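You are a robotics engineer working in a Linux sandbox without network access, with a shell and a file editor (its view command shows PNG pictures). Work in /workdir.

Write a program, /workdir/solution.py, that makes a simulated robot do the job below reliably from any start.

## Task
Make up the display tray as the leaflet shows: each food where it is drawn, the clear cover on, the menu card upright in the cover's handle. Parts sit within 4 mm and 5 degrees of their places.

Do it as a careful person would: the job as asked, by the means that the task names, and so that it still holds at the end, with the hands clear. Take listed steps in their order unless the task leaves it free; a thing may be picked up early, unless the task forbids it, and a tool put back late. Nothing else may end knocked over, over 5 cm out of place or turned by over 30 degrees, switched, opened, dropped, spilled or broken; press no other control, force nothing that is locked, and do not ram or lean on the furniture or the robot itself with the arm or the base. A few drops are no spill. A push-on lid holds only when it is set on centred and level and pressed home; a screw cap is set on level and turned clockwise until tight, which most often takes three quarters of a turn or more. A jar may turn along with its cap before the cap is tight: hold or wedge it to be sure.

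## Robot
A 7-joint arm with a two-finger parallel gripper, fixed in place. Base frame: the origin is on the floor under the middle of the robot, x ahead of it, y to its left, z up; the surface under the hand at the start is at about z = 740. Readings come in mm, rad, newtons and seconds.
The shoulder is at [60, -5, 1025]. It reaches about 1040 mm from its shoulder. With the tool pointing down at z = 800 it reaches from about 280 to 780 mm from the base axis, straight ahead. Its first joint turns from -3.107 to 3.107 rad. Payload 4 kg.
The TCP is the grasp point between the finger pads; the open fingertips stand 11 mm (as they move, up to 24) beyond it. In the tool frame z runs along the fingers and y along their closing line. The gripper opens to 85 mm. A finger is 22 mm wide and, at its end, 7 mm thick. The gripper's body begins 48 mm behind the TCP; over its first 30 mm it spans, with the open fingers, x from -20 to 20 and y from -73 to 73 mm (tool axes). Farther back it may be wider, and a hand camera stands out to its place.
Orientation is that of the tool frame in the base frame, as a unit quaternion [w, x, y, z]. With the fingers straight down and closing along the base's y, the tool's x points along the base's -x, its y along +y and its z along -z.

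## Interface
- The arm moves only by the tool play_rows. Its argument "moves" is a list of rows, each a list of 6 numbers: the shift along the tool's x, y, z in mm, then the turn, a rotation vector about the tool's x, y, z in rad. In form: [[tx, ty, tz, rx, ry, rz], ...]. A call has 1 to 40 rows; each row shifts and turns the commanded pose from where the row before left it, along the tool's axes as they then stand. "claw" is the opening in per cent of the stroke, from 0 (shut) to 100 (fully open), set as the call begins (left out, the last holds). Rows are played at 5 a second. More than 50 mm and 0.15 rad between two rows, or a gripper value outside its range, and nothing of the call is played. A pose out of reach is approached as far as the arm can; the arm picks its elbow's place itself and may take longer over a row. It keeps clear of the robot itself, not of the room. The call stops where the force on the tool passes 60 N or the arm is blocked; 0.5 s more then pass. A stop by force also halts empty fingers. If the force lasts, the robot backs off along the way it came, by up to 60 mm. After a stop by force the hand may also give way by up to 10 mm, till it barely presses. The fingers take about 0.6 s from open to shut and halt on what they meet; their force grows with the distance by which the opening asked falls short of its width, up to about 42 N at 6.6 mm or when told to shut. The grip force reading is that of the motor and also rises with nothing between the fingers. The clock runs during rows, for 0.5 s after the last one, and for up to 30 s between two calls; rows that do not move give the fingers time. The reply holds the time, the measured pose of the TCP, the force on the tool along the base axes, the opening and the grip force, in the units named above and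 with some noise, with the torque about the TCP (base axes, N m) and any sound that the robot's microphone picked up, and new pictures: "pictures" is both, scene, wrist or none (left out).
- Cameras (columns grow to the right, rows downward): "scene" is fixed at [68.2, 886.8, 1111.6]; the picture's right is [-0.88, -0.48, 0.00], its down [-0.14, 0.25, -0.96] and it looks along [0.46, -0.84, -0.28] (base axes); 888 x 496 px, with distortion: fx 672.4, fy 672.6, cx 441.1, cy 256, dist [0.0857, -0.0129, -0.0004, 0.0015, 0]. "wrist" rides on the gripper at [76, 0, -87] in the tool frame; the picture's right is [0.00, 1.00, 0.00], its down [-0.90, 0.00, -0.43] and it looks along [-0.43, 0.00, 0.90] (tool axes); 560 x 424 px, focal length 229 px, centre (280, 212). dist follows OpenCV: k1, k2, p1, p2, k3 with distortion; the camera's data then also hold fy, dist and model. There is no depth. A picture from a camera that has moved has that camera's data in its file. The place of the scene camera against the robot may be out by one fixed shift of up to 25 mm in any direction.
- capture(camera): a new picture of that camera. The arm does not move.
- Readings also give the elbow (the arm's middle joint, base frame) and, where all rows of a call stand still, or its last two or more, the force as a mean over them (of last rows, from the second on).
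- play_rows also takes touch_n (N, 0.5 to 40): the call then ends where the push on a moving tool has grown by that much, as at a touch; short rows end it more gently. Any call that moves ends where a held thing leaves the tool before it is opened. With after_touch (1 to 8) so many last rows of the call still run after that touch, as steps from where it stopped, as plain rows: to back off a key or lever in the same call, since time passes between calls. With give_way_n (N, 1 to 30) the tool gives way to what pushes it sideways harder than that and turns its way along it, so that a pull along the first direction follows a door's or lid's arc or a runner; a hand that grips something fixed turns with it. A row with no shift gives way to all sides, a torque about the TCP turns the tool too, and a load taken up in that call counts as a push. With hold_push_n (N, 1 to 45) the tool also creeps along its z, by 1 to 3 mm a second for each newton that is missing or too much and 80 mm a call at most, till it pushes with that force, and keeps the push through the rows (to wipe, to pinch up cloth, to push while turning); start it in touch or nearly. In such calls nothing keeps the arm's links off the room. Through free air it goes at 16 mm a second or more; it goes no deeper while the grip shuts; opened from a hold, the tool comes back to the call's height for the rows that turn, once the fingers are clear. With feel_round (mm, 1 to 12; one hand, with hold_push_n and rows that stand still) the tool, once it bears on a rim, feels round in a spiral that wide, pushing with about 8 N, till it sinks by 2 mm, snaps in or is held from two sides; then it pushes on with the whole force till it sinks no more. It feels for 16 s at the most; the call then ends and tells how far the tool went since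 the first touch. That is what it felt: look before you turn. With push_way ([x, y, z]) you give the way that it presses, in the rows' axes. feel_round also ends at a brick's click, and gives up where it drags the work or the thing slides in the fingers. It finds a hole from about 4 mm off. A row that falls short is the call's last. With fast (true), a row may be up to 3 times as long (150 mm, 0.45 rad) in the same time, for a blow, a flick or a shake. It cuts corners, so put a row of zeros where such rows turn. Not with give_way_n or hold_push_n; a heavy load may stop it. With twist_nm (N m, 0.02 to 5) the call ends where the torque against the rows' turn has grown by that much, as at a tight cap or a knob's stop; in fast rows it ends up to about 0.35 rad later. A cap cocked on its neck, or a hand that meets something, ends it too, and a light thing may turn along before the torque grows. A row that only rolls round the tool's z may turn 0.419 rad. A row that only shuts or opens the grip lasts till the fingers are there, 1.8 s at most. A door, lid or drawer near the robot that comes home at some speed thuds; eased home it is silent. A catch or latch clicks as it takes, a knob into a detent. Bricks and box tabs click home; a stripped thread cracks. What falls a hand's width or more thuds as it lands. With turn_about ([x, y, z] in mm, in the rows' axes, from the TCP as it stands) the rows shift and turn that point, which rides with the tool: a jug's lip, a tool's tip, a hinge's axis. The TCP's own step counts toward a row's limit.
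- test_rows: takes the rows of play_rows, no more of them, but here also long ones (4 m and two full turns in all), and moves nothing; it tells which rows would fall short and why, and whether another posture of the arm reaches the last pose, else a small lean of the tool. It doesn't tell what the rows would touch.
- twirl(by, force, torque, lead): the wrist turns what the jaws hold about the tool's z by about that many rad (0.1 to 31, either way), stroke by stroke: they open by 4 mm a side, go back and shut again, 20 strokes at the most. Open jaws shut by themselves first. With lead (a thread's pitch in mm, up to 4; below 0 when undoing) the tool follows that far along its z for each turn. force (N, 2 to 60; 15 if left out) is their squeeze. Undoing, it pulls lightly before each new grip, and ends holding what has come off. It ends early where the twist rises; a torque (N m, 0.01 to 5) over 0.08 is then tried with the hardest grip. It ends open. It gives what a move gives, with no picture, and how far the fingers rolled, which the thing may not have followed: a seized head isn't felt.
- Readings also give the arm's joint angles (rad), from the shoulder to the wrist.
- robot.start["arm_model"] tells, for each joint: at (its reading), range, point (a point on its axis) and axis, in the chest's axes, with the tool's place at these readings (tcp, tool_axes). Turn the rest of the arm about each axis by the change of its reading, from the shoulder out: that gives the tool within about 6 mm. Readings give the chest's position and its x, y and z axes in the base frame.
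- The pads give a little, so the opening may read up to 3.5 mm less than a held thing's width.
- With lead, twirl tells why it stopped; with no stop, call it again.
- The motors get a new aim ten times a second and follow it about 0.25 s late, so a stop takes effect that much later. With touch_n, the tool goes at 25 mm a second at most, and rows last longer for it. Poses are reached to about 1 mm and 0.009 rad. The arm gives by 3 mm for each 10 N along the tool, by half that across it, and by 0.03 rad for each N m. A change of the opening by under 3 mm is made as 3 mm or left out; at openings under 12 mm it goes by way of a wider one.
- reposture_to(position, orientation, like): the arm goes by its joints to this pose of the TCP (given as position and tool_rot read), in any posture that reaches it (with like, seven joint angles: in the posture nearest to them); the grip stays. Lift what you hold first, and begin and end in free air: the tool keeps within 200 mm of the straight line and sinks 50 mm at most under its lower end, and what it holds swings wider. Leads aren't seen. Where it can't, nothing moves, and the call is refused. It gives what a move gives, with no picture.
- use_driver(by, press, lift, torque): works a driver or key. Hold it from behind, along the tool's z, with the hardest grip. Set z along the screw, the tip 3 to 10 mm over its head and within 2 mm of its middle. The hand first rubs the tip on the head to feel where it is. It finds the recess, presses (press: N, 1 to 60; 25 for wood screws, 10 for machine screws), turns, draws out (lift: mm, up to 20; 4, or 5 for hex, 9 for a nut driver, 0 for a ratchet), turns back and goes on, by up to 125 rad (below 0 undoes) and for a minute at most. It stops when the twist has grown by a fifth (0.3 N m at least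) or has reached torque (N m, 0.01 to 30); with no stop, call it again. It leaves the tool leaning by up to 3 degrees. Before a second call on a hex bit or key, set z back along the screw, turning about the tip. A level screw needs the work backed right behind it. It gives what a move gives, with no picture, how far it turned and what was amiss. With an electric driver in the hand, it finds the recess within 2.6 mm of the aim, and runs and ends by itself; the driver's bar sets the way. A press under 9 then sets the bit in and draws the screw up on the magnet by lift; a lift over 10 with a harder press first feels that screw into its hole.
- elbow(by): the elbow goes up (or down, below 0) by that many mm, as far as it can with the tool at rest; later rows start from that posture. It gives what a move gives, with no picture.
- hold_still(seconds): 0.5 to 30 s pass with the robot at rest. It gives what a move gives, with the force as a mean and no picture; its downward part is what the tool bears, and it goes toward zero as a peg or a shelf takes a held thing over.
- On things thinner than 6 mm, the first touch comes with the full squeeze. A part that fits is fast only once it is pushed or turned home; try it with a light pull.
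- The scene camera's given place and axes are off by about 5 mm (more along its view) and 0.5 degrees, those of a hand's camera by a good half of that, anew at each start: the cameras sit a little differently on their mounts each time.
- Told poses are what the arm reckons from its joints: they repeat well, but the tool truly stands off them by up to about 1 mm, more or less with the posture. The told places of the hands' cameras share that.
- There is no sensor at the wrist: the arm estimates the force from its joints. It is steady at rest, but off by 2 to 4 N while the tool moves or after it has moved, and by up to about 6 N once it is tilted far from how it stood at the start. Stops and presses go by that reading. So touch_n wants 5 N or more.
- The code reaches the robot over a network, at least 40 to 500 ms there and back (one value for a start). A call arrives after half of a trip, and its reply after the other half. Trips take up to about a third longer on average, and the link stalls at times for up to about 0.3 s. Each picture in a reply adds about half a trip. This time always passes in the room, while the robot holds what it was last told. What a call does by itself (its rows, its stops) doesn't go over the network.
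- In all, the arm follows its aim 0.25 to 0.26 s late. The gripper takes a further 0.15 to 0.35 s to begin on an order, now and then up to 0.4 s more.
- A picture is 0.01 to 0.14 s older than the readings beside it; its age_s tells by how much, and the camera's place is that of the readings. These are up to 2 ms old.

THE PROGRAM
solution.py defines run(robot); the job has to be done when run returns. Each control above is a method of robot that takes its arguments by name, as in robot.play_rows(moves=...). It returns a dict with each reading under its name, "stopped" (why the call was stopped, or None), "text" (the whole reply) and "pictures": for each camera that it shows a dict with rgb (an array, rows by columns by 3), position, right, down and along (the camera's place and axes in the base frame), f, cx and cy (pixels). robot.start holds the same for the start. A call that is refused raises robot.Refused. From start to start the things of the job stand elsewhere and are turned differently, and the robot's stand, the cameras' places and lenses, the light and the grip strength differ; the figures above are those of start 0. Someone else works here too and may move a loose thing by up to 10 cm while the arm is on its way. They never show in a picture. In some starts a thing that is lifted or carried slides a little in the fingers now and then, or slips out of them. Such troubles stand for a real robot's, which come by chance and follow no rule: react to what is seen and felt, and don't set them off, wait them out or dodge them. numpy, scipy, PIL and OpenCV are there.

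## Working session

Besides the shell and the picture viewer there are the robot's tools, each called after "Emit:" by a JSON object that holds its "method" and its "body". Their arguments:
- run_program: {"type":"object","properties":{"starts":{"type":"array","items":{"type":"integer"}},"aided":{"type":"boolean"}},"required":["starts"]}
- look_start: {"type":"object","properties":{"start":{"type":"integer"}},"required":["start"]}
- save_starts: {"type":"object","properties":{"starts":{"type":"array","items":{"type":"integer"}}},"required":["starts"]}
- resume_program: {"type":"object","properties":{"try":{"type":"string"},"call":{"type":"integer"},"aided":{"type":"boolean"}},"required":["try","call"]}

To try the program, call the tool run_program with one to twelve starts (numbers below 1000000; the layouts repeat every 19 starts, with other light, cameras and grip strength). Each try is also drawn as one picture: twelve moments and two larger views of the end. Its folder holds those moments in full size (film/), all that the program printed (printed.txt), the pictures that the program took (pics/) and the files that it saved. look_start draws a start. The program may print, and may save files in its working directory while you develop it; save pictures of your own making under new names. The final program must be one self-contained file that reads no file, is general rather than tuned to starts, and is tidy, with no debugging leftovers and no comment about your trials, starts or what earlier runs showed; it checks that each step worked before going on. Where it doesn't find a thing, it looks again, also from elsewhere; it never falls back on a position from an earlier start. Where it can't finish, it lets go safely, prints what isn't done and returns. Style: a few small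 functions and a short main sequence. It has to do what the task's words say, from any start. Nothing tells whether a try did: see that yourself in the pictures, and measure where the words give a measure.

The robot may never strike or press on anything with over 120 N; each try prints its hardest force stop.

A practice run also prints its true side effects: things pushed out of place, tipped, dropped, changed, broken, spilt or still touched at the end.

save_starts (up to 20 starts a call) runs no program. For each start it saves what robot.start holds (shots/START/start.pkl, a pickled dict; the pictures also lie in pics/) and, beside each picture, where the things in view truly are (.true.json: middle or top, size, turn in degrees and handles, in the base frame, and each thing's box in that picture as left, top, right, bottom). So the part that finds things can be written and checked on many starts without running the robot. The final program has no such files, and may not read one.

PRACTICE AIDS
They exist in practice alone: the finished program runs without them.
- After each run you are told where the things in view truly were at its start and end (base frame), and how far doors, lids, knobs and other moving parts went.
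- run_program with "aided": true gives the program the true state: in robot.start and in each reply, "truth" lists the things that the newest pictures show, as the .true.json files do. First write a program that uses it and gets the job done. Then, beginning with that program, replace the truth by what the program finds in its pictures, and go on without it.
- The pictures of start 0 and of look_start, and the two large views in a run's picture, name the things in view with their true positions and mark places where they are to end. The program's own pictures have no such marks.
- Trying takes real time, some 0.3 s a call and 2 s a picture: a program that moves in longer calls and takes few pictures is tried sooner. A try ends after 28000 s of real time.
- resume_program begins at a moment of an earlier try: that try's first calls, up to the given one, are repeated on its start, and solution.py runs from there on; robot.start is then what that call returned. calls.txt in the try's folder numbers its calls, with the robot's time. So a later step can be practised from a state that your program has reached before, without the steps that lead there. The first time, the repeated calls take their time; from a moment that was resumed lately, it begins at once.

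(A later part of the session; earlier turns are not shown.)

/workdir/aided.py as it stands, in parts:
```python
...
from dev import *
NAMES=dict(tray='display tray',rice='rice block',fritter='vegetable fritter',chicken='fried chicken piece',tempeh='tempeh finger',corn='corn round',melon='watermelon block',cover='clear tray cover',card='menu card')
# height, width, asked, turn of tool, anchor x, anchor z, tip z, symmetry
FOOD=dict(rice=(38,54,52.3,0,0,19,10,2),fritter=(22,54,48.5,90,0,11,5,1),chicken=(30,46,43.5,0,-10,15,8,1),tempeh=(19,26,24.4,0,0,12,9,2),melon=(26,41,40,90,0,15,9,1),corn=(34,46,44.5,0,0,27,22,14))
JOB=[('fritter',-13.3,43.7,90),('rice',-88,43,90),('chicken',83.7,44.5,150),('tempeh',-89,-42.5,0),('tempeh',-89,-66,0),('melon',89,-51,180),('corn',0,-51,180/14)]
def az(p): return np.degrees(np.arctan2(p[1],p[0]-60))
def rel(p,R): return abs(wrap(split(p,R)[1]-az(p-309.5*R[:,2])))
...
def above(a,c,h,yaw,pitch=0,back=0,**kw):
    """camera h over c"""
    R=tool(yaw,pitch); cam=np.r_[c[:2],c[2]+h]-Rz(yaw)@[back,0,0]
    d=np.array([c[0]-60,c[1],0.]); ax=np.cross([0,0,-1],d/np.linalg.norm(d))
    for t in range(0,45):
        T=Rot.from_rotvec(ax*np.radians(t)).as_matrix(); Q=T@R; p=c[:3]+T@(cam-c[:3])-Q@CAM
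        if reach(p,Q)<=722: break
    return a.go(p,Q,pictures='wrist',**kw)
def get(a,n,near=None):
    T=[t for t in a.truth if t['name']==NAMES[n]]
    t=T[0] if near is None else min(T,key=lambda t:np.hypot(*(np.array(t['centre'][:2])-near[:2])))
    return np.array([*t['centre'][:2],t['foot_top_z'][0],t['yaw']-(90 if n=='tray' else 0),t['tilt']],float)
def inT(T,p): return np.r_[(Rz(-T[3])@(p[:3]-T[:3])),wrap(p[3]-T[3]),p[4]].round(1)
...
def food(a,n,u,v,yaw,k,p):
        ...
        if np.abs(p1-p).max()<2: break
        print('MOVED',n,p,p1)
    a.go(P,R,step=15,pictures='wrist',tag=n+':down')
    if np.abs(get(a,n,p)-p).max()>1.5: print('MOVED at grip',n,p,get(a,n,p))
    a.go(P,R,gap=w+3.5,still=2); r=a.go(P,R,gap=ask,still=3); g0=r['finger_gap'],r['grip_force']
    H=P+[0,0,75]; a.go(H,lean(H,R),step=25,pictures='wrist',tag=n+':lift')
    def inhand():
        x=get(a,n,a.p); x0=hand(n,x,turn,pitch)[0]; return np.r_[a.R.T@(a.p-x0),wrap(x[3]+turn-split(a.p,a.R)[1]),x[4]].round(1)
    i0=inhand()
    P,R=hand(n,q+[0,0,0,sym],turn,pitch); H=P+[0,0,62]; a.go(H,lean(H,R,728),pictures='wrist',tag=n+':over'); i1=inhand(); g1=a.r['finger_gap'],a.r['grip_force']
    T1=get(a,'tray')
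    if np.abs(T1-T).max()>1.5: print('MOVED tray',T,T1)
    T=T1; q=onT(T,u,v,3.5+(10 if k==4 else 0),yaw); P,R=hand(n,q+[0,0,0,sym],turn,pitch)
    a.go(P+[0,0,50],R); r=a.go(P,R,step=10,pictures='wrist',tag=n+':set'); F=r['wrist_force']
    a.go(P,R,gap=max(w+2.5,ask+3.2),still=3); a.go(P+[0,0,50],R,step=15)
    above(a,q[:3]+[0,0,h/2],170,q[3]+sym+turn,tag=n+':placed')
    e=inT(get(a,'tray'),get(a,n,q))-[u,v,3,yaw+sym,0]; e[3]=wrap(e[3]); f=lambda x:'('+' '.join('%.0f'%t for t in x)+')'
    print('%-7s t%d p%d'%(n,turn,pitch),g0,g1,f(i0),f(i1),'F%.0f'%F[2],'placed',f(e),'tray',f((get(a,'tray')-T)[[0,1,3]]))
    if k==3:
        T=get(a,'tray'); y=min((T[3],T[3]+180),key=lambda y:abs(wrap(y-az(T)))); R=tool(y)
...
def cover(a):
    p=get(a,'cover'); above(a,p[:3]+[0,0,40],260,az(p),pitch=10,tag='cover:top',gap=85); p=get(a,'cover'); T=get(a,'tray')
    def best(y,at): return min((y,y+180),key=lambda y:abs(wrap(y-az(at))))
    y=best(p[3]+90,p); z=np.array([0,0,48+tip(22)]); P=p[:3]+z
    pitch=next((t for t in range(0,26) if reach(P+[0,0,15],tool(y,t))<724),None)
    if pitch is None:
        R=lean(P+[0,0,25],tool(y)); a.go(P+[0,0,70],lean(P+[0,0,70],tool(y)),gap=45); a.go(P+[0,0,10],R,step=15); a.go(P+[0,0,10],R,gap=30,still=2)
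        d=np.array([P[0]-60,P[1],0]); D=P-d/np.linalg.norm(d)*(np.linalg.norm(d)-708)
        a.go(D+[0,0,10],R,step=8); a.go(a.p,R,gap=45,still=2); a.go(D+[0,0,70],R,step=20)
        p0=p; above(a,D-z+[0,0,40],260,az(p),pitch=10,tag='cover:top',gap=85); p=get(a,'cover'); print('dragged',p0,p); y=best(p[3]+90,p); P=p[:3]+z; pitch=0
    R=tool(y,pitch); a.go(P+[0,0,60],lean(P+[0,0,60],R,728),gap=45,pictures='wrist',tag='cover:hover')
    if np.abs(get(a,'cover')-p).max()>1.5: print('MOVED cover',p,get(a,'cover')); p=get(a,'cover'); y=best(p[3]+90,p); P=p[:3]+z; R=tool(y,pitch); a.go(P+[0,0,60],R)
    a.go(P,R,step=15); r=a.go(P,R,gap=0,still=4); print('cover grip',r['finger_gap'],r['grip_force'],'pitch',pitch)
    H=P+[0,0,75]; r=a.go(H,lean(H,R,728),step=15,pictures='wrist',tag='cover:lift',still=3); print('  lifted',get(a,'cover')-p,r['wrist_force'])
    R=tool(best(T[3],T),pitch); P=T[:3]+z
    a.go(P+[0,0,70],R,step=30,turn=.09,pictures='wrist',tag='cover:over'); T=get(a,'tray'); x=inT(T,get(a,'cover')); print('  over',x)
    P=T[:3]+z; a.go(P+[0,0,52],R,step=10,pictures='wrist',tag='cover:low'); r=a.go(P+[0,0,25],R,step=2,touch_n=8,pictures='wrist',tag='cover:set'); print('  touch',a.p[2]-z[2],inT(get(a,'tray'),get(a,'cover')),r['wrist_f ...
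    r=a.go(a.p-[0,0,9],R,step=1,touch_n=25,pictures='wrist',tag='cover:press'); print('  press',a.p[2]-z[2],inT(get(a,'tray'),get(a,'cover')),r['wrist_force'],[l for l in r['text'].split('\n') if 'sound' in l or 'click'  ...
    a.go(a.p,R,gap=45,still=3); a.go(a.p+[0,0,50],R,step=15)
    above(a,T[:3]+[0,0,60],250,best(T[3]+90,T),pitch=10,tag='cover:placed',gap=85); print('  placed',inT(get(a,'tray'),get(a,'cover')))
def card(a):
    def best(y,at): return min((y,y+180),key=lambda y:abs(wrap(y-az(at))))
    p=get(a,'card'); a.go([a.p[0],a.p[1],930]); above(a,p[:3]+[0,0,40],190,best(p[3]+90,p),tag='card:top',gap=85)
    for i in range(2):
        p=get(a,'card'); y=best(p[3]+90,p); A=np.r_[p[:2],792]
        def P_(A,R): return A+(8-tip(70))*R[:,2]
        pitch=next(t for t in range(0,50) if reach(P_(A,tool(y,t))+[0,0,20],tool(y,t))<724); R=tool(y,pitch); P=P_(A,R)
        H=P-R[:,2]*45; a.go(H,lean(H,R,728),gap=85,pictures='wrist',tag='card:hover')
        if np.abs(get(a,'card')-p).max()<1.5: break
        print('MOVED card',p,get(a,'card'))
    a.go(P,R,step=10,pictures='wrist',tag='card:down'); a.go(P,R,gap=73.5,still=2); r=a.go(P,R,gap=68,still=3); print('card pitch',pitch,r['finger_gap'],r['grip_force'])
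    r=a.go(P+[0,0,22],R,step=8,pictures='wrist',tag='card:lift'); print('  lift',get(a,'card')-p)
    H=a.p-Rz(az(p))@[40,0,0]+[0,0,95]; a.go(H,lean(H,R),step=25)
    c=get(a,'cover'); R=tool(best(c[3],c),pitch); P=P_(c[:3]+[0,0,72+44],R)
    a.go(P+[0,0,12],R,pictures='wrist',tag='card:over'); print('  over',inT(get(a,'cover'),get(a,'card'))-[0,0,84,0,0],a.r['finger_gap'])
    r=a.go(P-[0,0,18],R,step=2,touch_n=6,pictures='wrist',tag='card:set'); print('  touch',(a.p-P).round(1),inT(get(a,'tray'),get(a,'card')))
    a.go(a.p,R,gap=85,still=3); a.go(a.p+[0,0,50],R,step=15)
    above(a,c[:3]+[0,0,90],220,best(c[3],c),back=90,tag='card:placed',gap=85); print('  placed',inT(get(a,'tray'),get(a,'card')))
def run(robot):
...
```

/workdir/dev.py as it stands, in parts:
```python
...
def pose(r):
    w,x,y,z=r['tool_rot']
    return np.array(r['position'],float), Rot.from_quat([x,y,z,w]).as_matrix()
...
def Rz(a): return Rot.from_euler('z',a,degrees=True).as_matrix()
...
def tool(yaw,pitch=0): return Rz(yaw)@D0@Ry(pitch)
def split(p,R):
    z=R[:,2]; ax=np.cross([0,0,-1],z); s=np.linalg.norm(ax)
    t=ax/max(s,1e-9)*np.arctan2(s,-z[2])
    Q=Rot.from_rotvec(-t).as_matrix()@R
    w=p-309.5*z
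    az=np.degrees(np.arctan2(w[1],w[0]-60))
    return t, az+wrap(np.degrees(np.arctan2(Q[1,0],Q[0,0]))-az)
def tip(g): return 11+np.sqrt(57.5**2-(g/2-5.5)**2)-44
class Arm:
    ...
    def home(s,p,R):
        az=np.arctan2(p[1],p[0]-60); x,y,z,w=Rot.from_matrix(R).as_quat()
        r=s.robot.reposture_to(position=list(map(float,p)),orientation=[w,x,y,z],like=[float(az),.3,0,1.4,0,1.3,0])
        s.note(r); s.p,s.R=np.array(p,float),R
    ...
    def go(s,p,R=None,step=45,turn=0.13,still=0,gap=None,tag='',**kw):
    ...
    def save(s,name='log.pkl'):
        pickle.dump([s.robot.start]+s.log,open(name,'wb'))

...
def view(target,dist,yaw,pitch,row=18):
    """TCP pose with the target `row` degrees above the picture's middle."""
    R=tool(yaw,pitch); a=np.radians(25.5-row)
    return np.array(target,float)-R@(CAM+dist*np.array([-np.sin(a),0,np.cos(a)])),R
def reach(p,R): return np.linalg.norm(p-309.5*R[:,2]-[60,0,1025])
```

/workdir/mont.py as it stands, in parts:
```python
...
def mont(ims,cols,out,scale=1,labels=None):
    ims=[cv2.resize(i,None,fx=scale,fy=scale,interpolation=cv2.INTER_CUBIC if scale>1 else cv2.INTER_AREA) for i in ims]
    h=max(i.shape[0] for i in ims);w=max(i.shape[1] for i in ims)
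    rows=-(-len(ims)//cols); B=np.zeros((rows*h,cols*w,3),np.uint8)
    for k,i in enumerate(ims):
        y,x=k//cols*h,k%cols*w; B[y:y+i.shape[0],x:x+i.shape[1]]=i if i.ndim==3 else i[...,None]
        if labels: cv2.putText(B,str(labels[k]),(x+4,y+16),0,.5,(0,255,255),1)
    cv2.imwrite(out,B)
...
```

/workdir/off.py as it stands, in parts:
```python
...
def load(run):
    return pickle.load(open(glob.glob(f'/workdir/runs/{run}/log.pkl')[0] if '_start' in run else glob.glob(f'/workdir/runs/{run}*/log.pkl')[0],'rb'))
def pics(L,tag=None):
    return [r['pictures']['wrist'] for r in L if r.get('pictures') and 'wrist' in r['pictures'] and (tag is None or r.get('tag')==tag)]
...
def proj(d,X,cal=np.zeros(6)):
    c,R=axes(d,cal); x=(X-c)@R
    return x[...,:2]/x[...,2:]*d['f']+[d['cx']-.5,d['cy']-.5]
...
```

```bash
cd /workdir; cat off.py; echo -----; cat mont.py; echo -----; cat eng.py; echo -----; cat fit2.py; echo ----; cat fitshape.py
```

```text
import pickle,numpy as np,cv2,glob
from scipy.spatial.transform import Rotation as Rot
from mont import mont
np.set_printoptions(suppress=True,precision=2,linewidth=160)
def load(run):
    return pickle.load(open(glob.glob(f'/workdir/runs/{run}/log.pkl')[0] if '_start' in run else glob.glob(f'/workdir/runs/{run}*/log.pkl')[0],'rb'))
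def pics(L,tag=None):
    return [r['pictures']['wrist'] for r in L if r.get('pictures') and 'wrist' in r['pictures'] and (tag is None or r.get('tag')==tag)]
def axes(d,cal=np.zeros(6)):
    R=np.array([d['right'],d['down'],d['along']]).T
    u,_,vt=np.linalg.svd(R);R=u@vt
    return d['position']+R@cal[:3], R@Rot.from_rotvec(cal[3:6]).as_matrix()
def proj(d,X,cal=np.zeros(6)):
    c,R=axes(d,cal); x=(X-c)@R
    return x[...,:2]/x[...,2:]*d['f']+[d['cx']-.5,d['cy']-.5]
def ortho(d,c,yaw,z,W,H,S,cal=np.zeros(6)):
    """top view in the thing's frame: x right, y up"""
    a=np.radians(yaw); u,v=np.meshgrid((np.arange(int(W*S))+.5)/S-W/2,H/2-(np.arange(int(H*S))+.5)/S)
    X=np.stack([c[0]+u*np.cos(a)-v*np.sin(a),c[1]+u*np.sin(a)+v*np.cos(a),z+0*u],-1)
    q=proj(d,X,cal).astype(np.float32)
    return cv2.remap(np.ascontiguousarray(d['rgb'][...,::-1]),q[...,0],q[...,1],cv2.INTER_CUBIC)
-----
import sys,cv2,numpy as np,os
def mont(ims,cols,out,scale=1,labels=None):
    ims=[cv2.resize(i,None,fx=scale,fy=scale,interpolation=cv2.INTER_CUBIC if scale>1 else cv2.INTER_AREA) for i in ims]
    h=max(i.shape[0] for i in ims);w=max(i.shape[1] for i in ims)
    rows=-(-len(ims)//cols); B=np.zeros((rows*h,cols*w,3),np.uint8)
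    for k,i in enumerate(ims):
        y,x=k//cols*h,k%cols*w; B[y:y+i.shape[0],x:x+i.shape[1]]=i if i.ndim==3 else i[...,None]
        if labels: cv2.putText(B,str(labels[k]),(x+4,y+16),0,.5,(0,255,255),1)
    cv2.imwrite(out,B)
if __name__=='__main__':
    f=sys.argv[3:]; mont([cv2.imread(x) for x in f],int(sys.argv[1]),'v/a.png',float(sys.argv[2]),[os.path.basename(x) for x in f])
-----
from off import *
def ring(a,b,r,n=4):
    t=np.linspace(0,np.pi/2,n); q=np.c_[a-r+r*np.cos(t),b-r+r*np.sin(t)]
    return np.vstack([q,q[::-1]*[-1,1],-q,q[::-1]*[1,-1]])
def polar(r):
    t=np.arange(len(r))*2*np.pi/len(r); return np.c_[np.cos(t),np.sin(t)]*np.array(r)[:,None]
def wire(rings):
    R=np.array(rings)
    return np.concatenate([np.stack([R,np.roll(R,-1,1)],2).reshape(-1,2,3),np.stack([R[:-1],R[1:]],2).reshape(-1,2,3)])
def at(xy,z): return np.c_[xy,np.full(len(xy),z)]
def cross(a,b): return a[...,0]*b[...,1]-a[...,1]*b[...,0]
def place(X,p):
    return X@Rot.from_euler('z',p[3],degrees=True).as_matrix().T+p[:3]
def contour(E,p,d,cal,mid,n=90):
    q=proj(d,place(E.reshape(-1,3),p),cal).reshape(-1,2,2); c=proj(d,place(mid[None],p),cal)[0]
    t=np.arange(n)*2*np.pi/n+.01; ray=np.c_[np.cos(t),np.sin(t)][:,None]
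    a,e=q[:,0]-c,q[:,1]-q[:,0]
    den=cross(ray,e)+1e-12; far=cross(a,e)/den; s=cross(a,ray)/den
    k=np.argmax(np.where((s>=0)&(s<=1),far,-1),1); s=s[np.arange(n),k]
    N=e[k][:,::-1]*[1,-1]; N/=np.linalg.norm(N,axis=1,keepdims=True); N*=np.sign((N*ray[:,0]).sum(1))[:,None]
    return k,s,N
def profile(img,uv,N,s):
    g=(uv[:,None]+N[:,None]*s[None,:,None]).astype(np.float32)
    return cv2.remap(img,g[...,0],g[...,1],cv2.INTER_CUBIC,borderMode=cv2.BORDER_REPLICATE)
def edges(d,uv,N,R,kind):
    if 'f32' not in d: d['f32']=d['rgb'].astype(np.float32)
    s=np.arange(-R-3,R+3.01,.25); P=profile(d['f32'],uv,N,s)
    G=np.linalg.norm(P[:,14:-10]-P[:,10:-14],axis=2)
    S=P.sum(2)+30
    if kind=='warm': f=(P[...,0]-P[...,2])/S/.2
    elif kind=='green': f=-(P[...,1]-P[...,0]/2-P[...,2]/2)/S/.05
    elif kind=='blue': f=(P[...,2]-P[...,0])/S/.1
    else: f=None
    gate=1 if f is None else np.clip(f[:,4:-20]-f[:,20:-4],0,1)
    sc=G*gate; k=np.argmax(sc[:,1:-1],1)+1; i=np.arange(len(k))
    a,b,c=sc[i,k-1],sc[i,k],sc[i,k+1]
    off=s[12:-12][k]+.25*np.clip((a-c)/(2*(a-2*b+c)-1e-9),-1,1)
    ok=(uv[:,0]>4)&(uv[:,0]<555)&(uv[:,1]>4)&((uv[:,1]<243)|((abs(uv[:,0]-280)<70)&(uv[:,1]<340)))&(b>8)
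    return off,ok
-----
from fitshape import *
import copy
def loaf(a,b,e,s0,s1,dz,h): return wire([at(sup(a,b,e,16)*s,z) for z,s in [(0,s0),(h/2-dz,s1),(h/2,1),(h/2+dz,s1),(h,s0)]])
T=loaf(29.2,13.1,.35,.7,.92,6,19)
known=[(T,[497.3,478.5,743.6,6],9.5,'warm'),(T,[506.4,425.3,743.6,11],9.5,'warm'),
 (wire([at(polar([21.7,23.2]*14),z) for z in (0,34)]),[512.8,361.5,743.6,-82.3],17,'warm'),
 (wire([at(ring(20.5,26.6,1,2),z) for z in (0,26)]),[524.6,290.6,743.6,-86.4],13,None),
 (loaf(38.4,27.4,.5,.66,.91,13,38),[603,472.4,743.6,7.6],19,None)]
Q=[]
for d in P:
    d=dict(d); p0=d['position'].copy()
    for R in (4,3,2,1.5):
        obs=[]
        for E,p,h,kind in known:
            p=np.array(p); k,s,N=contour(E,p,d,cal,np.array([0,0,h]),60); X=place(E[k,0]+(E[k,1]-E[k,0])*s[:,None],p); uv=proj(d,X,cal); off,ok=edges(d,uv,N,R,kind)
            obs.append((X[ok],N[ok],(uv+N*off[:,None])[ok]))
        X,N,t=[np.concatenate(o) for o in zip(*obs)]
        r=least_squares(lambda x:np.r_[((proj({**d,'position':p0+x},X,cal)-t)*N).sum(1),x*.5],d['position']-p0,loss='soft_l1',f_scale=.3); d['position']=p0+r.x
    print(r.x,len(X),np.median(abs(r.fun)).round(2))
    Q.append(d)
pickle.dump(Q,open('Q.pkl','wb'))
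rows=[]
for d in Q:
    for j,(E,p,h,kind) in enumerate(known):
        p=np.array(p); k,s,N=contour(E,p,d,cal,np.array([0,0,h]),60); X=place(E[k,0]+(E[k,1]-E[k,0])*s[:,None],p); uv=proj(d,X,cal); off,ok=edges(d,uv,N,2.5,kind)
        pr=profile(d['f32'],uv,N,np.array([-2.5,2.5])).mean(2); c=uv-[279.5,211.5]; r=np.linalg.norm(c,axis=1)
        rows.append(np.c_[off,pr,r,(c*N).sum(1)/r,np.full(len(r),j),X[:,2]-744][ok])
A=np.concatenate(rows)
print('by contrast');
for lo,hi in [(-255,-100),(-100,-50),(-50,-20),(-20,20),(20,50),(50,100),(100,150),(150,255)]:
    m=(A[:,2]-A[:,1]>lo)&(A[:,2]-A[:,1]<=hi); print(lo,hi,m.sum(),np.percentile(A[m,0],[25,50,75]))
print('radial')
for lo in range(0,320,40):
    m=(A[:,3]>lo)&(A[:,3]<lo+40); print(lo,m.sum(),np.median(A[m&(A[:,4]>.7),0]).round(2),np.median(A[m&(A[:,4]<-.7),0]).round(2))
for j in range(5):
    m=A[:,5]==j; print(j,[(z,np.median(A[m&(A[:,6]>=z-1)&(A[:,6]<z+5),0]).round(2)) for z in range(0,38,6) if (m&(A[:,6]>=z-1)&(A[:,6]<z+5)).sum()>20])
----
from eng import *
from scipy.optimize import least_squares
cal=np.load('cal0.npy');L=load('006');P=pics(L,'food')
def learn(build,x0,p0,mid,kind,prior,P=P,free=(0,1,3),its=(4,3,2,2,1.5,1.5),n=120):
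    x=np.r_[x0,np.zeros(len(free))]; m=len(x0)
    def pose(x): p=np.array(p0,float); p[list(free)]+=x[m:]; return p
    for R in its:
        obs=[]
        for d in P:
            q=proj(d,place(mid[None],pose(x)),cal)[0]
            if not(20<q[0]<540 and 20<q[1]<235): continue
            E=build(x[:m]); k,s,N=contour(E,pose(x),d,cal,mid,n)
            X=E[k,0]+(E[k,1]-E[k,0])*s[:,None]; uv=proj(d,place(X,pose(x)),cal); off,ok=edges(d,uv,N,R,kind)
            sc=np.linalg.norm(d['position']-p0[:3])/d['f']
            obs.append((d,k[ok],s[ok],N[ok],(uv+N*off[:,None])[ok],sc,axes(d,cal)))
        def f(x):
            E=place(build(x[:m]).reshape(-1,3),pose(x)).reshape(-1,2,3); out=[]
            for d,k,s,N,t,sc,(c,Rc) in obs:
                y=(E[k,0]+(E[k,1]-E[k,0])*s[:,None]-c)@Rc
                out.append(((y[:,:2]/y[:,2:]*d['f']+[279.5,211.5]-t)*N).sum(1)*sc)
            return np.concatenate(out+[prior(x[:m])])
        r=least_squares(f,x,loss='soft_l1',f_scale=.3,max_nfev=8); x=r.x
    print('  views',len(obs),'median',np.median(abs(r.fun)).round(2),'p90',np.percentile(abs(r.fun),90).round(2),'pose',pose(x))
    return x[:m],pose(x)
def show(E,p,mid,P=P):
    out=[]
    for d in P:
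        q=proj(d,place(mid[None],p),cal)[0]
        if not(70<q[0]<490 and 55<q[1]<205): continue
        k,s,N=contour(E,p,d,cal,mid,120); uv=proj(d,place(E[k,0]+(E[k,1]-E[k,0])*s[:,None],p),cal)
        im=cv2.resize(cv2.getRectSubPix(np.ascontiguousarray(d['rgb'][...,::-1]),(120,100),tuple(map(float,q))),None,fx=2.6,fy=2.6,interpolation=cv2.INTER_CUBIC)
        for u in (uv-q+[60,50])*2.6-.5: cv2.circle(im,tuple(np.round(u).astype(int)),0,(255,255,0),1)
        out.append(im)
    return out[::max(1,len(out)//6)][:6]
def sup(a,b,e,n=32):
    t=np.arange(n)*2*np.pi/n; return np.c_[a*np.sign(np.cos(t))*abs(np.cos(t))**e,b*np.sign(np.sin(t))*abs(np.sin(t))**e]
if __name__=='__main__':
    ims=[];res={}
    def loaf(h):
        def b(x):
            return wire([at(sup(x[0],x[1],x[2],16)*s,z) for z,s in [(0,x[3]),(h/2-x[5],x[4]),(h/2,1),(h/2+x[5],x[4]),(h,x[3])]])
        return b
    for name,x0,p0,h,kind in [('rice',[38,27,.45,.7,.92,12],[604,473,744,8],38,None),('tempeh',[29,13,.35,.75,.95,6],[498,479,744,6],19,'warm'),('tempeh2',[29,13,.35,.75,.95,6],[507,426,744,11],19,'warm')]:
        mid=np.array([0,0,h/2]);x,p=learn(loaf(h),x0,p0,mid,kind,lambda x:np.zeros(0)); print(name,x); 
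        if name!='tempeh2': ims+=show(loaf(h)(x),p,mid)
    n=40
    Z=[0,2.5,6,11,16,19.5,22]
    def frit(x): return wire([at(polar(x[:n])*s,z) for z,s in zip(Z,[*x[n:n+3],1,*x[n+3:n+6]])])
    t=np.arange(n)*2*np.pi/n; mid=np.array([0,0,11.])
    x,p=learn(frit,np.r_[1/np.hypot(np.cos(t)/27,np.sin(t)/25),.5,.75,.92,.92,.75,.5],[618,392,744,-62],mid,'warm',lambda x:.3*(np.roll(x[:n],1)+np.roll(x[:n],-1)-2*x[:n]),free=())
    print('fritter',x[:n].round(1).tolist(),x[n:]); ims+=show(frit(x),p,mid); res['fritter']=x
    Z2=[0,3,8,15,22,27,30]
    def chick(x):
        body=wire([at(polar(x[:n])*s+[-6,0],z) for z,s in zip(Z2,[*x[n:n+3],1,*x[n+3:n+6]])])
        bone=wire([np.c_[np.full(8,u),polar([r]*8)+x[n+6:n+8]] for u,r in [(20,x[n+8]),(30,x[n+9]),(35.5,x[n+10])]])
        return np.concatenate([body,bone])
    mid=np.array([0,0,15.])
    x,p=learn(chick,np.r_[1/np.hypot(np.cos(t)/29,np.sin(t)/22),.5,.75,.92,.92,.75,.5,1,13,5.5,6.3,2.5],[624,311,744,15],mid,'warm',lambda x:.3*(np.roll(x[:n],1)+np.roll(x[:n],-1)-2*x[:n]),free=(),its=(8,6,4,3,2,2,1.5))
    print('chicken',x[:n].round(1).tolist(),x[n:]); ims+=show(chick(x),p,mid); res['chicken']=x
    for k in (12,14):
      for yaw in (-82,-82+180/k):
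        def corn(x): return wire([at(polar([x[0],x[1]]*k)*s,z) for z,s in [(0,x[2]),(x[3],1)]])
        mid=np.array([0,0,17.]);x,p=learn(corn,[23,21.5,1,34],[513,362,744,yaw],mid,'warm',lambda x:np.zeros(0)); print('corn',k,x)
        if yaw==-82 and k==14: ims+=show(corn(x),p,mid)
    def mel(x): return wire([at(ring(x[0],x[1],1,2),z) for z in (x[2],x[3])])
    mid=np.array([0,0,13.]);x,p=learn(mel,[20.5,26.5,0,26],[525,291,744,-86],mid,None,lambda x:np.zeros(0)); print('melon',x); ims+=show(mel(x),p,mid)
    mont(ims,6,'v/a.png'); pickle.dump(res,open('shapes.pkl','wb'))
```

View /workdir/start0/pics/000_scene.png

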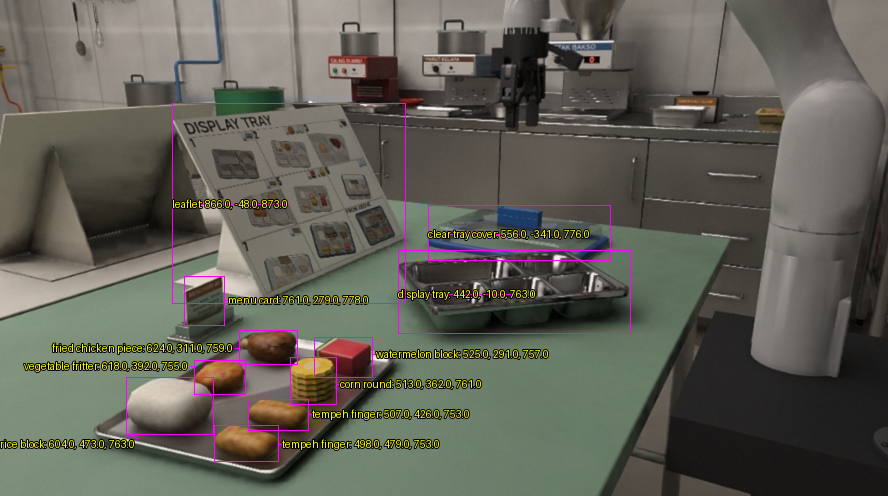

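```bash
cd /workdir; cat > t.py <<'E'
from off import *
from dev import *
import json
L=load('004')
for r in L[1:8]:
    p,R=pose(r); print(r.get('tag'),p,R[:,2],split(p,R))
for s in range(19):
    T=json.load(open(glob.glob(f'shots/{s}/pics/*scene.true.json')[0]))
    T=T if isinstance(T,list) else T['things']
    g=lambda n:[t for t in T if t['name']==n]
    o=''
    for n in ('leaflet','display tray','clear tray cover','menu card'):
        if g(n):
            t=g(n)[0]; c=t['centre']; az=np.degrees(np.arctan2(c[1],c[0]-60)); o+=' %s d%.0f az%.0f yaw%.0f |'%(n[-5:],np.hypot(c[0]-60,c[1]),az,t['yaw'])
    print(s,o)
print(T[0]); print([t['name'] for t in T])
E
python t.py
```

```text
None [620.2 -48.3 979.3] [ 0.64 -0.01 -0.77] (array([-0.01, -0.7 , -0.  ]), np.float64(-180.24381145980942))
None [781.4 -46.5 963.9] [ 0.86  0.02 -0.5 ] (array([ 0.02, -1.05,  0.  ]), np.float64(-179.07376045727884))
None [ 810.5 -188.5  848.7] [ 0.86  0.01 -0.5 ] (array([ 0.01, -1.04,  0.  ]), np.float64(-179.47132297119165))
None [ 805.3 -193.8  841. ] [ 0.86  0.01 -0.5 ] (array([ 0.01, -1.04,  0.  ]), np.float64(-179.47132297119163))
None [ 809.4 -173.8  848.3] [ 0.86  0.01 -0.51] (array([ 0.01, -1.04,  0.  ]), np.float64(-179.07589455713847))
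None [ 808.5 -176.9  847.2] [ 0.86  0.01 -0.5 ] (array([ 0.01, -1.04,  0.  ]), np.float64(-179.47132297119165))
None [ 809.2 -172.   846.7] [ 0.86  0.01 -0.5 ] (array([ 0.02, -1.04,  0.  ]), np.float64(-179.3391563513676))
0  aflet d807 az-3 yaw-89 |  tray d382 az-1 yaw-46 | cover d602 az-35 yaw-94 |  card d754 az22 yaw-84 |
1   tray d509 az-14 yaw-92 | cover d722 az-39 yaw-114 |  card d707 az5 yaw-58 |
2   tray d578 az-57 yaw90 | cover d751 az-87 yaw-131 |  card d765 az-30 yaw-145 |
3   tray d540 az-7 yaw-95 | cover d699 az-34 yaw98 |  card d746 az14 yaw-88 |
4   tray d460 az-12 yaw73 | cover d691 az-40 yaw-28 |  card d711 az2 yaw-97 |
5   tray d521 az5 yaw-86 | cover d516 az-35 yaw111 |  card d761 az28 yaw-99 |
6   tray d616 az15 yaw-94 | cover d687 az-25 yaw-73 |  card d780 az26 yaw-98 |
7   tray d631 az-10 yaw-176 | cover d693 az-43 yaw93 |  card d712 az14 yaw-105 |
8   tray d482 az5 yaw68 | cover d667 az-28 yaw80 |  card d752 az31 yaw-116 |
9   tray d577 az-12 yaw91 | cover d692 az-44 yaw39 |  card d667 az14 yaw-87 |
10   tray d628 az-8 yaw176 | cover d687 az-41 yaw-149 |  card d771 az19 yaw-90 |
11   tray d565 az2 yaw165 | cover d732 az-30 yaw-124 |  card d836 az21 yaw-89 |
12   tray d468 az6 yaw-101 | cover d684 az-34 yaw61 |  card d732 az21 yaw-109 |
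13   tray d541 az-11 yaw-74 | cover d698 az-41 yaw57 |  card d747 az13 yaw-72 |
14   tray d563 az-18 yaw-12 | cover d768 az-51 yaw-44 |  card d754 az5 yaw-108 |
15   tray d532 az-7 yaw84 | cover d705 az-35 yaw-98 |  card d814 az9 yaw-106 |
16   tray d617 az3 yaw1 | cover d597 az-26 yaw-88 |  card d797 az23 yaw-58 |
17   tray d659 az-10 yaw-12 | cover d723 az-45 yaw54 |  card d837 az14 yaw-88 |
18   tray d591 az-10 yaw-90 | cover d702 az-38 yaw121 |  card d730 az10 yaw-108 |
{'name': 'display tray', 'centre': [642.0, -102.0, 763.0], 'size': [216.0, 296.0, 46.0], 'yaw': -90.0, 'tilt': 0, 'foot_top_z': [740.0, 786.0], 'box': [321, 254, 536, 337]}
['display tray', 'rice block', 'vegetable fritter', 'fried chicken piece', 'tempeh finger', 'tempeh finger', 'corn round', 'watermelon block', 'clear tray cover', 'menu card', 'portion pan']
```

View /workdir/v/leaf.png

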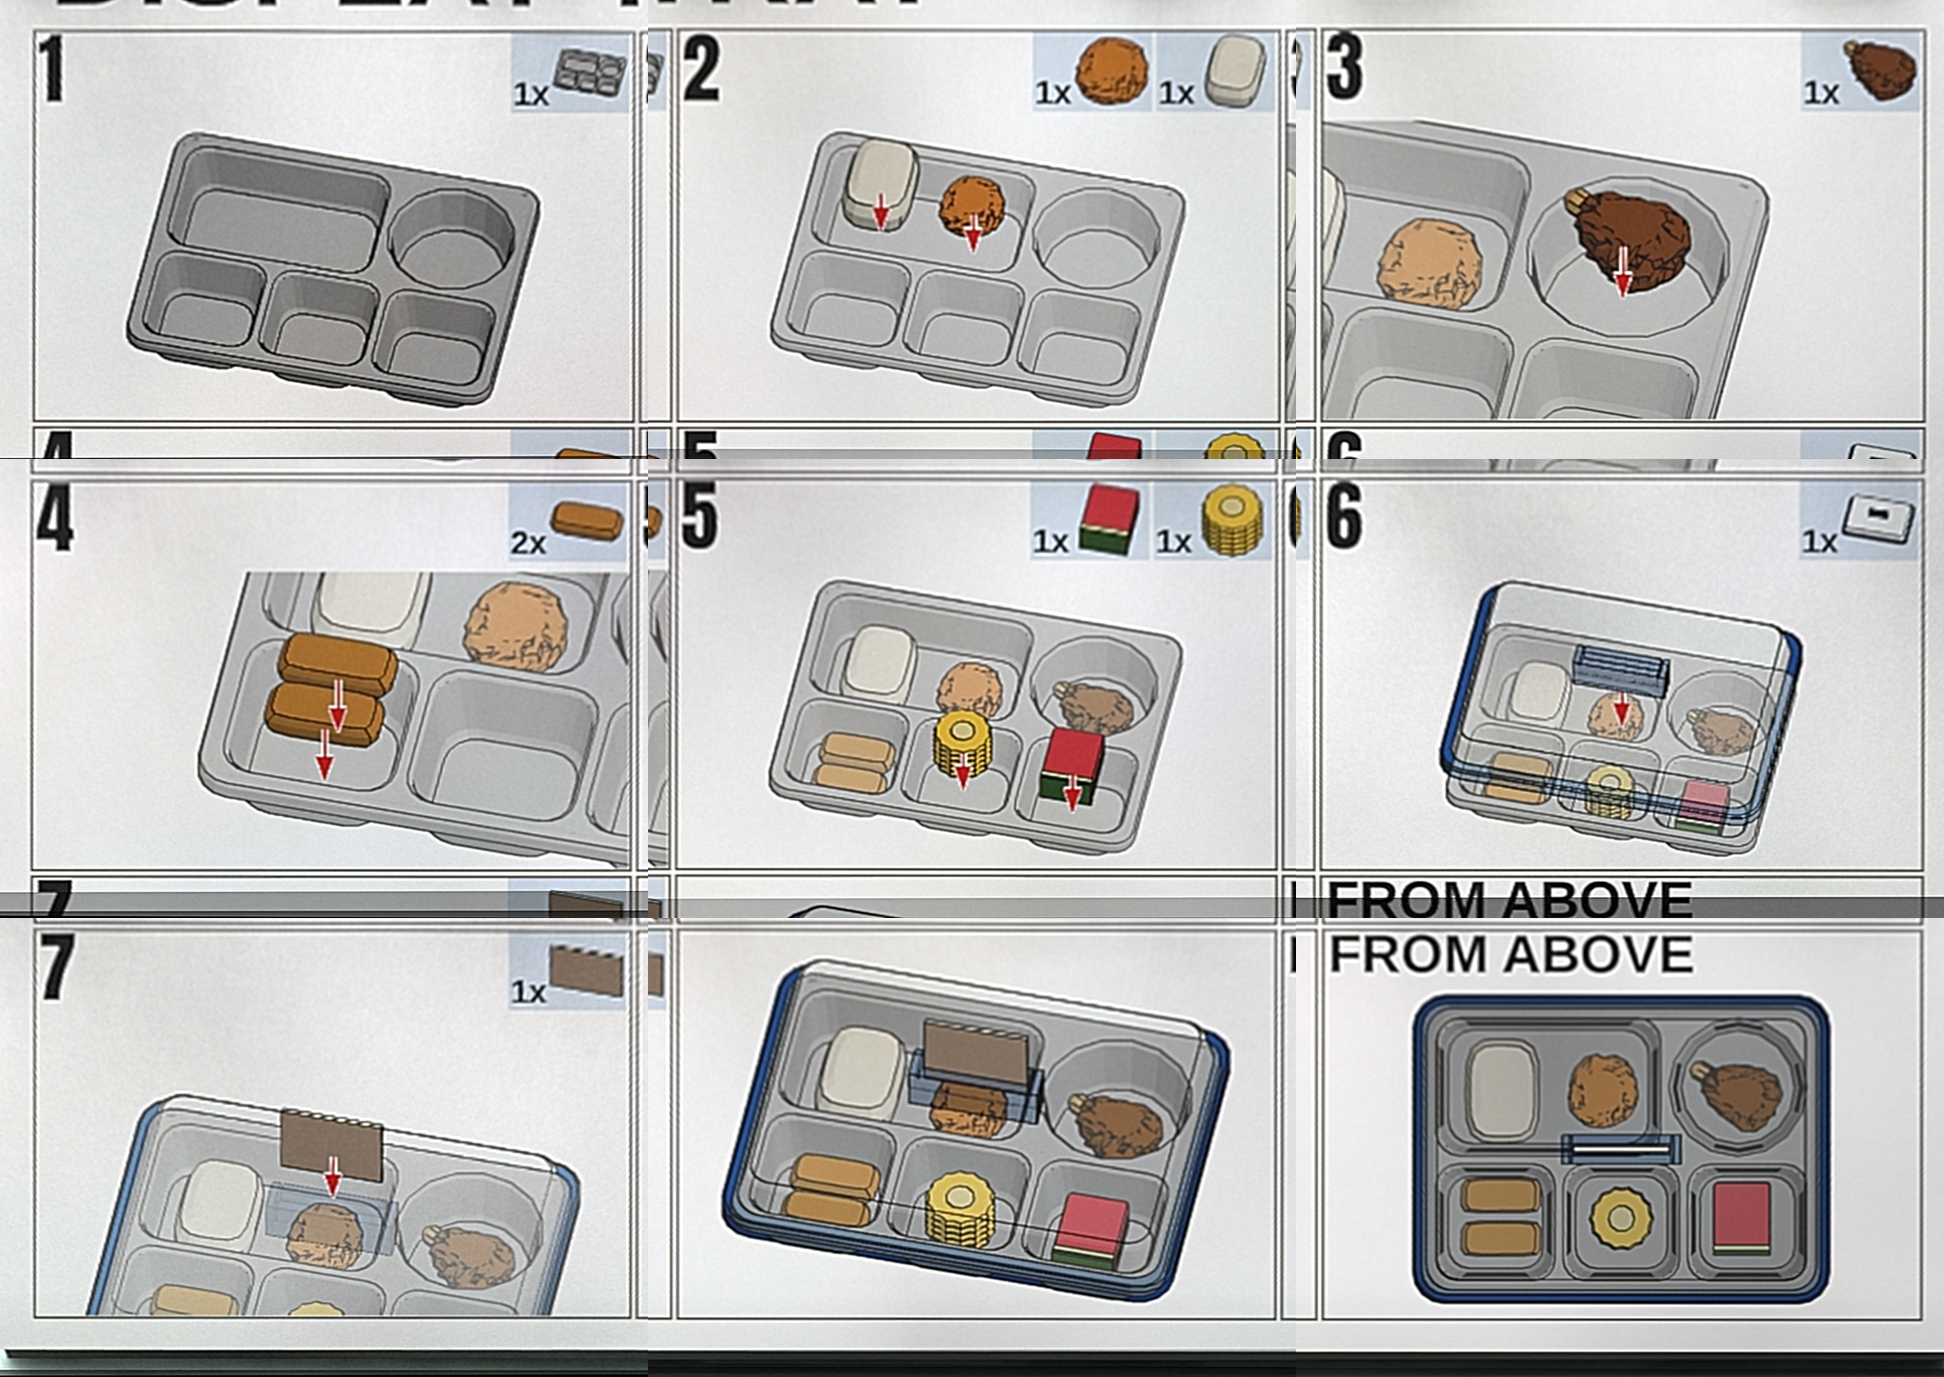

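```bash
cd /workdir; cat > t.py <<'E'
from off import *
L=load('006'); P=pics(L,'card'); print(len(P))
ims=[]
for d in P:
    q=proj(d,np.array([761,279,778.]))
    ims.append(cv2.getRectSubPix(np.ascontiguousarray(d['rgb'][...,::-1]),(200,150),tuple(map(float,q))))
for run in ('011_start1','011_start2','011_start6','011_start11'):
    L=load(run)
    for r in L:
        if r.get('tag') in('card:placed','card:top'):
            d=r['pictures']['wrist']; t=[t for t in r['truth'] if t['name']=='menu card'][0]; q=proj(d,np.array(t['centre']))
            ims.append(cv2.getRectSubPix(np.ascontiguousarray(d['rgb'][...,::-1]),(200,150),tuple(map(float,q))))
mont(ims,4,'v/a.png',2)
E
python t.py
```

```text
4
```

View /workdir/v/a.png

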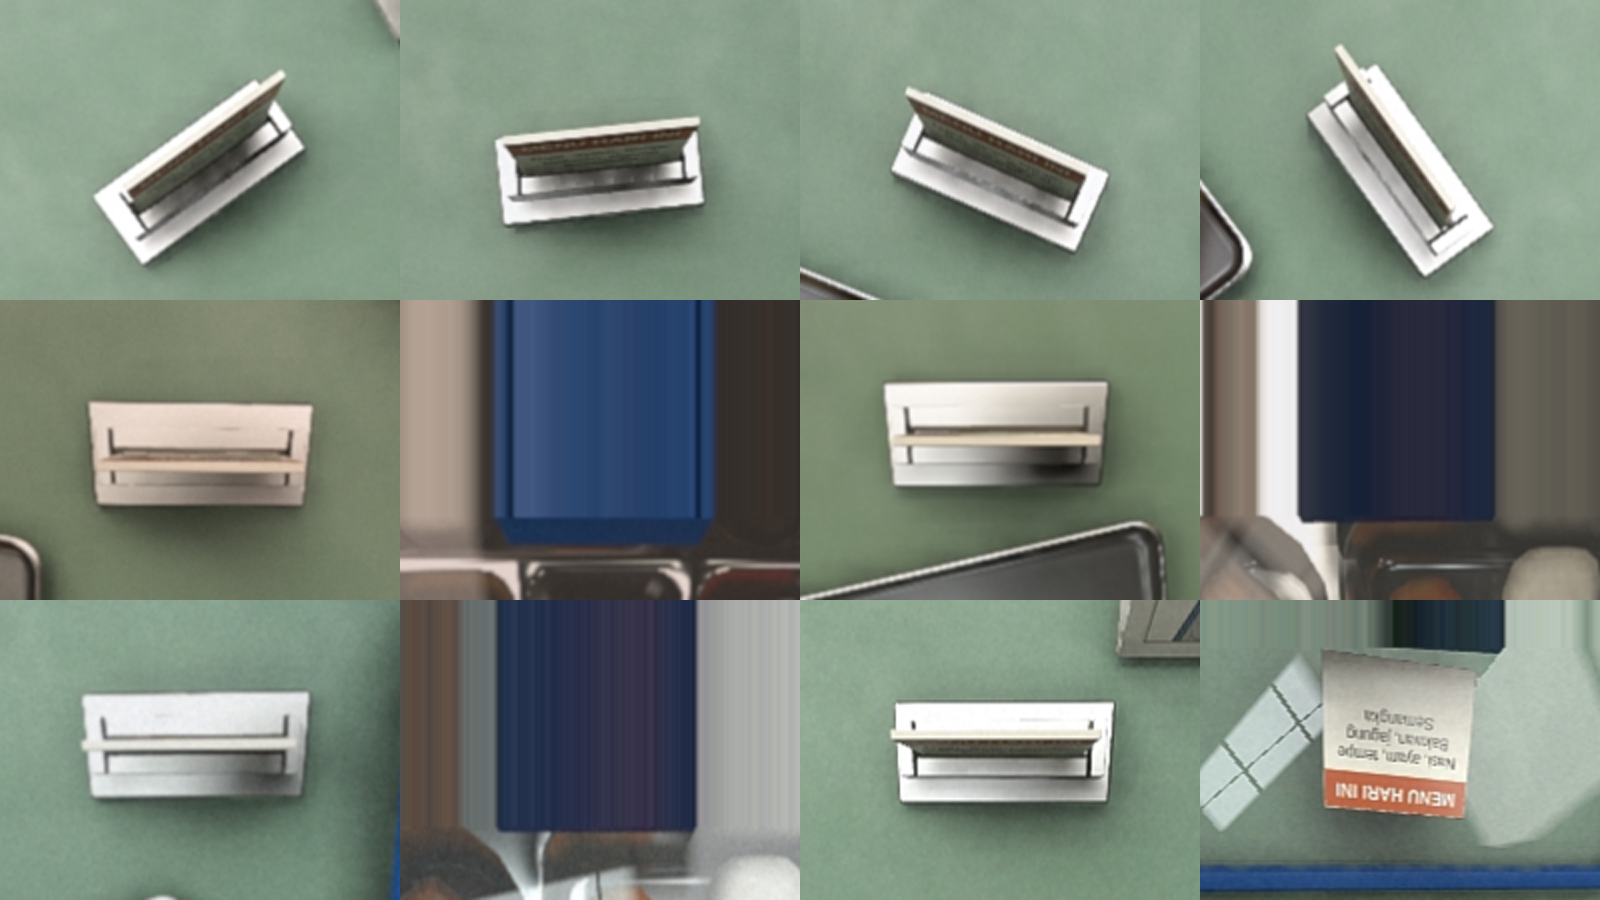

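```bash
cd /workdir; python - <<'E'
s=open('aided.py').read()
import re
s=s.replace(s[s.index('FOOD=dict'):s.index('JOB=')],"FOOD=dict(rice=(38,54,49,0,0,19,10,2),fritter=(22,50,38,-5,0,11,5,1),chicken=(30,46,42.3,-2,-7,15,8,1),tempeh=(19,26,22.3,0,0,12,9,2),melon=(26,41,36.3,90,0,15,9,1),corn=(34,46,41,0,0,27,22,14))\n")
s=s.replace("card='menu card')","card='menu card',leaf='leaflet')")
# retry on slips
s=s.replace("""    i0=inhand()
""","""    i0=inhand()
    if abs(i0[2])>15: print('SLIP',n,i0,get(a,n,p)-p,a.r['stopped'],a.r['finger_gap']); return food(a,n,u,v,yaw,k,p)
""")
s=s.replace("""    T1=get(a,'tray')
""","""    if np.abs(i1[:3]).max()>15:
        x=get(a,n,a.p); print('DROP',n,i1,x,inT(get(a,'tray'),x),a.r['stopped'],a.r['finger_gap'])
        if x[4]<10: return food(a,n,u,v,yaw,k,x)
        return
    T1=get(a,'tray')
""")
s=s.replace("""print('  lifted',get(a,'cover')-p,r['wrist_force'])
""","""x=get(a,'cover')-p
    if abs(x[2]-75)>2 or np.abs(x[[0,1,3,4]]).max()>1.5: print('  lifted',x,r['finger_gap'])
    if r['finger_gap']<15: return cover(a)
""")
s=s.replace("; print('cover grip',r['finger_gap'],r['grip_force'],'pitch',pitch)","")
s=s.replace("print('  over',x)","print('cover p%d over'%pitch,x)")
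s=s.replace("; print('  touch',a.p[2]-z[2],inT(get(a,'tray'),get(a,'cover')),r['wrist_force'])","")
i=s.index("    r=a.go(a.p-[0,0,9],R,step=1,touch_n=25"); j=s.index("\n",i); s=s[:i]+s[j+1:]
i=s.index("    above(a,c[:3]+[0,0,90],220"); 
s=s[:i]+"""    y=best(c[3]+90,c); above(a,c[:3]+[0,0,118],130,y,tag='card:placed',gap=30); x=get(a,'card'); print('  placed',inT(get(a,'tray'),x))
    R=tool(best(c[3],c)); P=np.r_[c[:2],c[2]+118-18+tip(3)]
    a.go(P+[0,0,40],R,pictures='wrist',tag='card:hover2'); a.go(P,R,step=10); r=a.go(P,R,gap=0,still=4,pictures='wrist',tag='card:regrip'); x=inT(get(a,'tray'),get(a,'card'))
    a.go(P,R,gap=20,still=3); a.go(P+[0,0,50],R,step=15)
    above(a,c[:3]+[0,0,118],130,y,tag='card:placed2',gap=85); print('  regrip',r['finger_gap'],x,inT(get(a,'tray'),get(a,'card')))
    for yy in (y,y+180):
        P,R=view(c[:3]+[0,0,100],200,yy,0,row=-10)
        if reach(P,R)<725 and rel(P,R)<160: a.go(P+[0,0,20],R,pictures='wrist',tag='card:side')
def run(robot):
    a=Arm(robot); a.loud=False
    try:
        a.home([450,0,1080],tool(0,20)); seen=None
        for z in (-70,-35,0,35):
            a.go(np.array([60,0,1090])+Rz(z)@[440,0,0],tool(z,22),pictures='wrist',tag='survey')
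        l=get(a,'leaf'); P,R=view(l[:3]+[0,0,125],230,l[3]+90,68); a.go(P+[0,0,0],R,pictures='wrist',tag='leaf')
        a.go([450,0,1080],tool(0,20))
        T=get(a,'tray')
        for dy,h in ((-135,250),(-45,200),(45,270),(135,220)):
            above(a,T[:3]+[0,0,44],h,az(T)+dy,pitch=8,tag='tray')
        P0={n:get(a,n) for n in FOOD}
        far=[np.array(t['centre']) for t in a.truth if t['name']==NAMES['tempeh']]
        for k,(n,u,v,yaw) in enumerate(JOB): food(a,n,u,v,yaw,k,far[k-3] if n=='tempeh' else P0[n])
        cover(a); card(a)
    finally: a.save()
"""
open('aided.py','w').write(s)
from off import *
L=load('011_start2'); print([[t['name'][:7] for t in r['truth']] for r in L[2:6]])
for run in ('011_start2','011_start1','011_start11','009_start17'):
  print([t for t in load(run)[5]['truth'] if t['name']=='leaflet'])
E
echo "from aided import run" > solution.py; sed -i '1i import sys; sys.path.insert(0,"/workdir")' solution.py; cat solution.py
```

```text
[['display', 'rice bl', 'vegetab', 'fried c', 'tempeh ', 'tempeh ', 'corn ro', 'waterme', 'clear t', 'menu ca'], ['display', 'rice bl', 'vegetab', 'fried c', 'tempeh ', 'tempeh ', 'corn ro', 'waterme', 'clear t', 'menu ca', 'portion'], ['display', 'rice bl', 'vegetab', 'fried c', 'tempeh ', 'tempeh ', 'corn ro', 'waterme', 'clear t', 'menu ca', 'portion'], ['display', 'rice bl', 'vegetab', 'fried c', 'tempeh ', 'tempeh ', 'corn ro', 'waterme', 'clear t', 'menu ca']]
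[]
[]
[]
[]
import sys; sys.path.insert(0,"/workdir")
from aided import run
```

```bash
cd /workdir; cat > t.py <<'E'
from off import *
ims=[]
for run in ('011_start1','011_start2','011_start11','011_start14'):
    ims+=[d['rgb'][...,::-1] for d in pics(load(run),'survey')][::-1]
mont(ims,4,'v/a.png',.85)
E
python t.py
```

```text
(no output)
```

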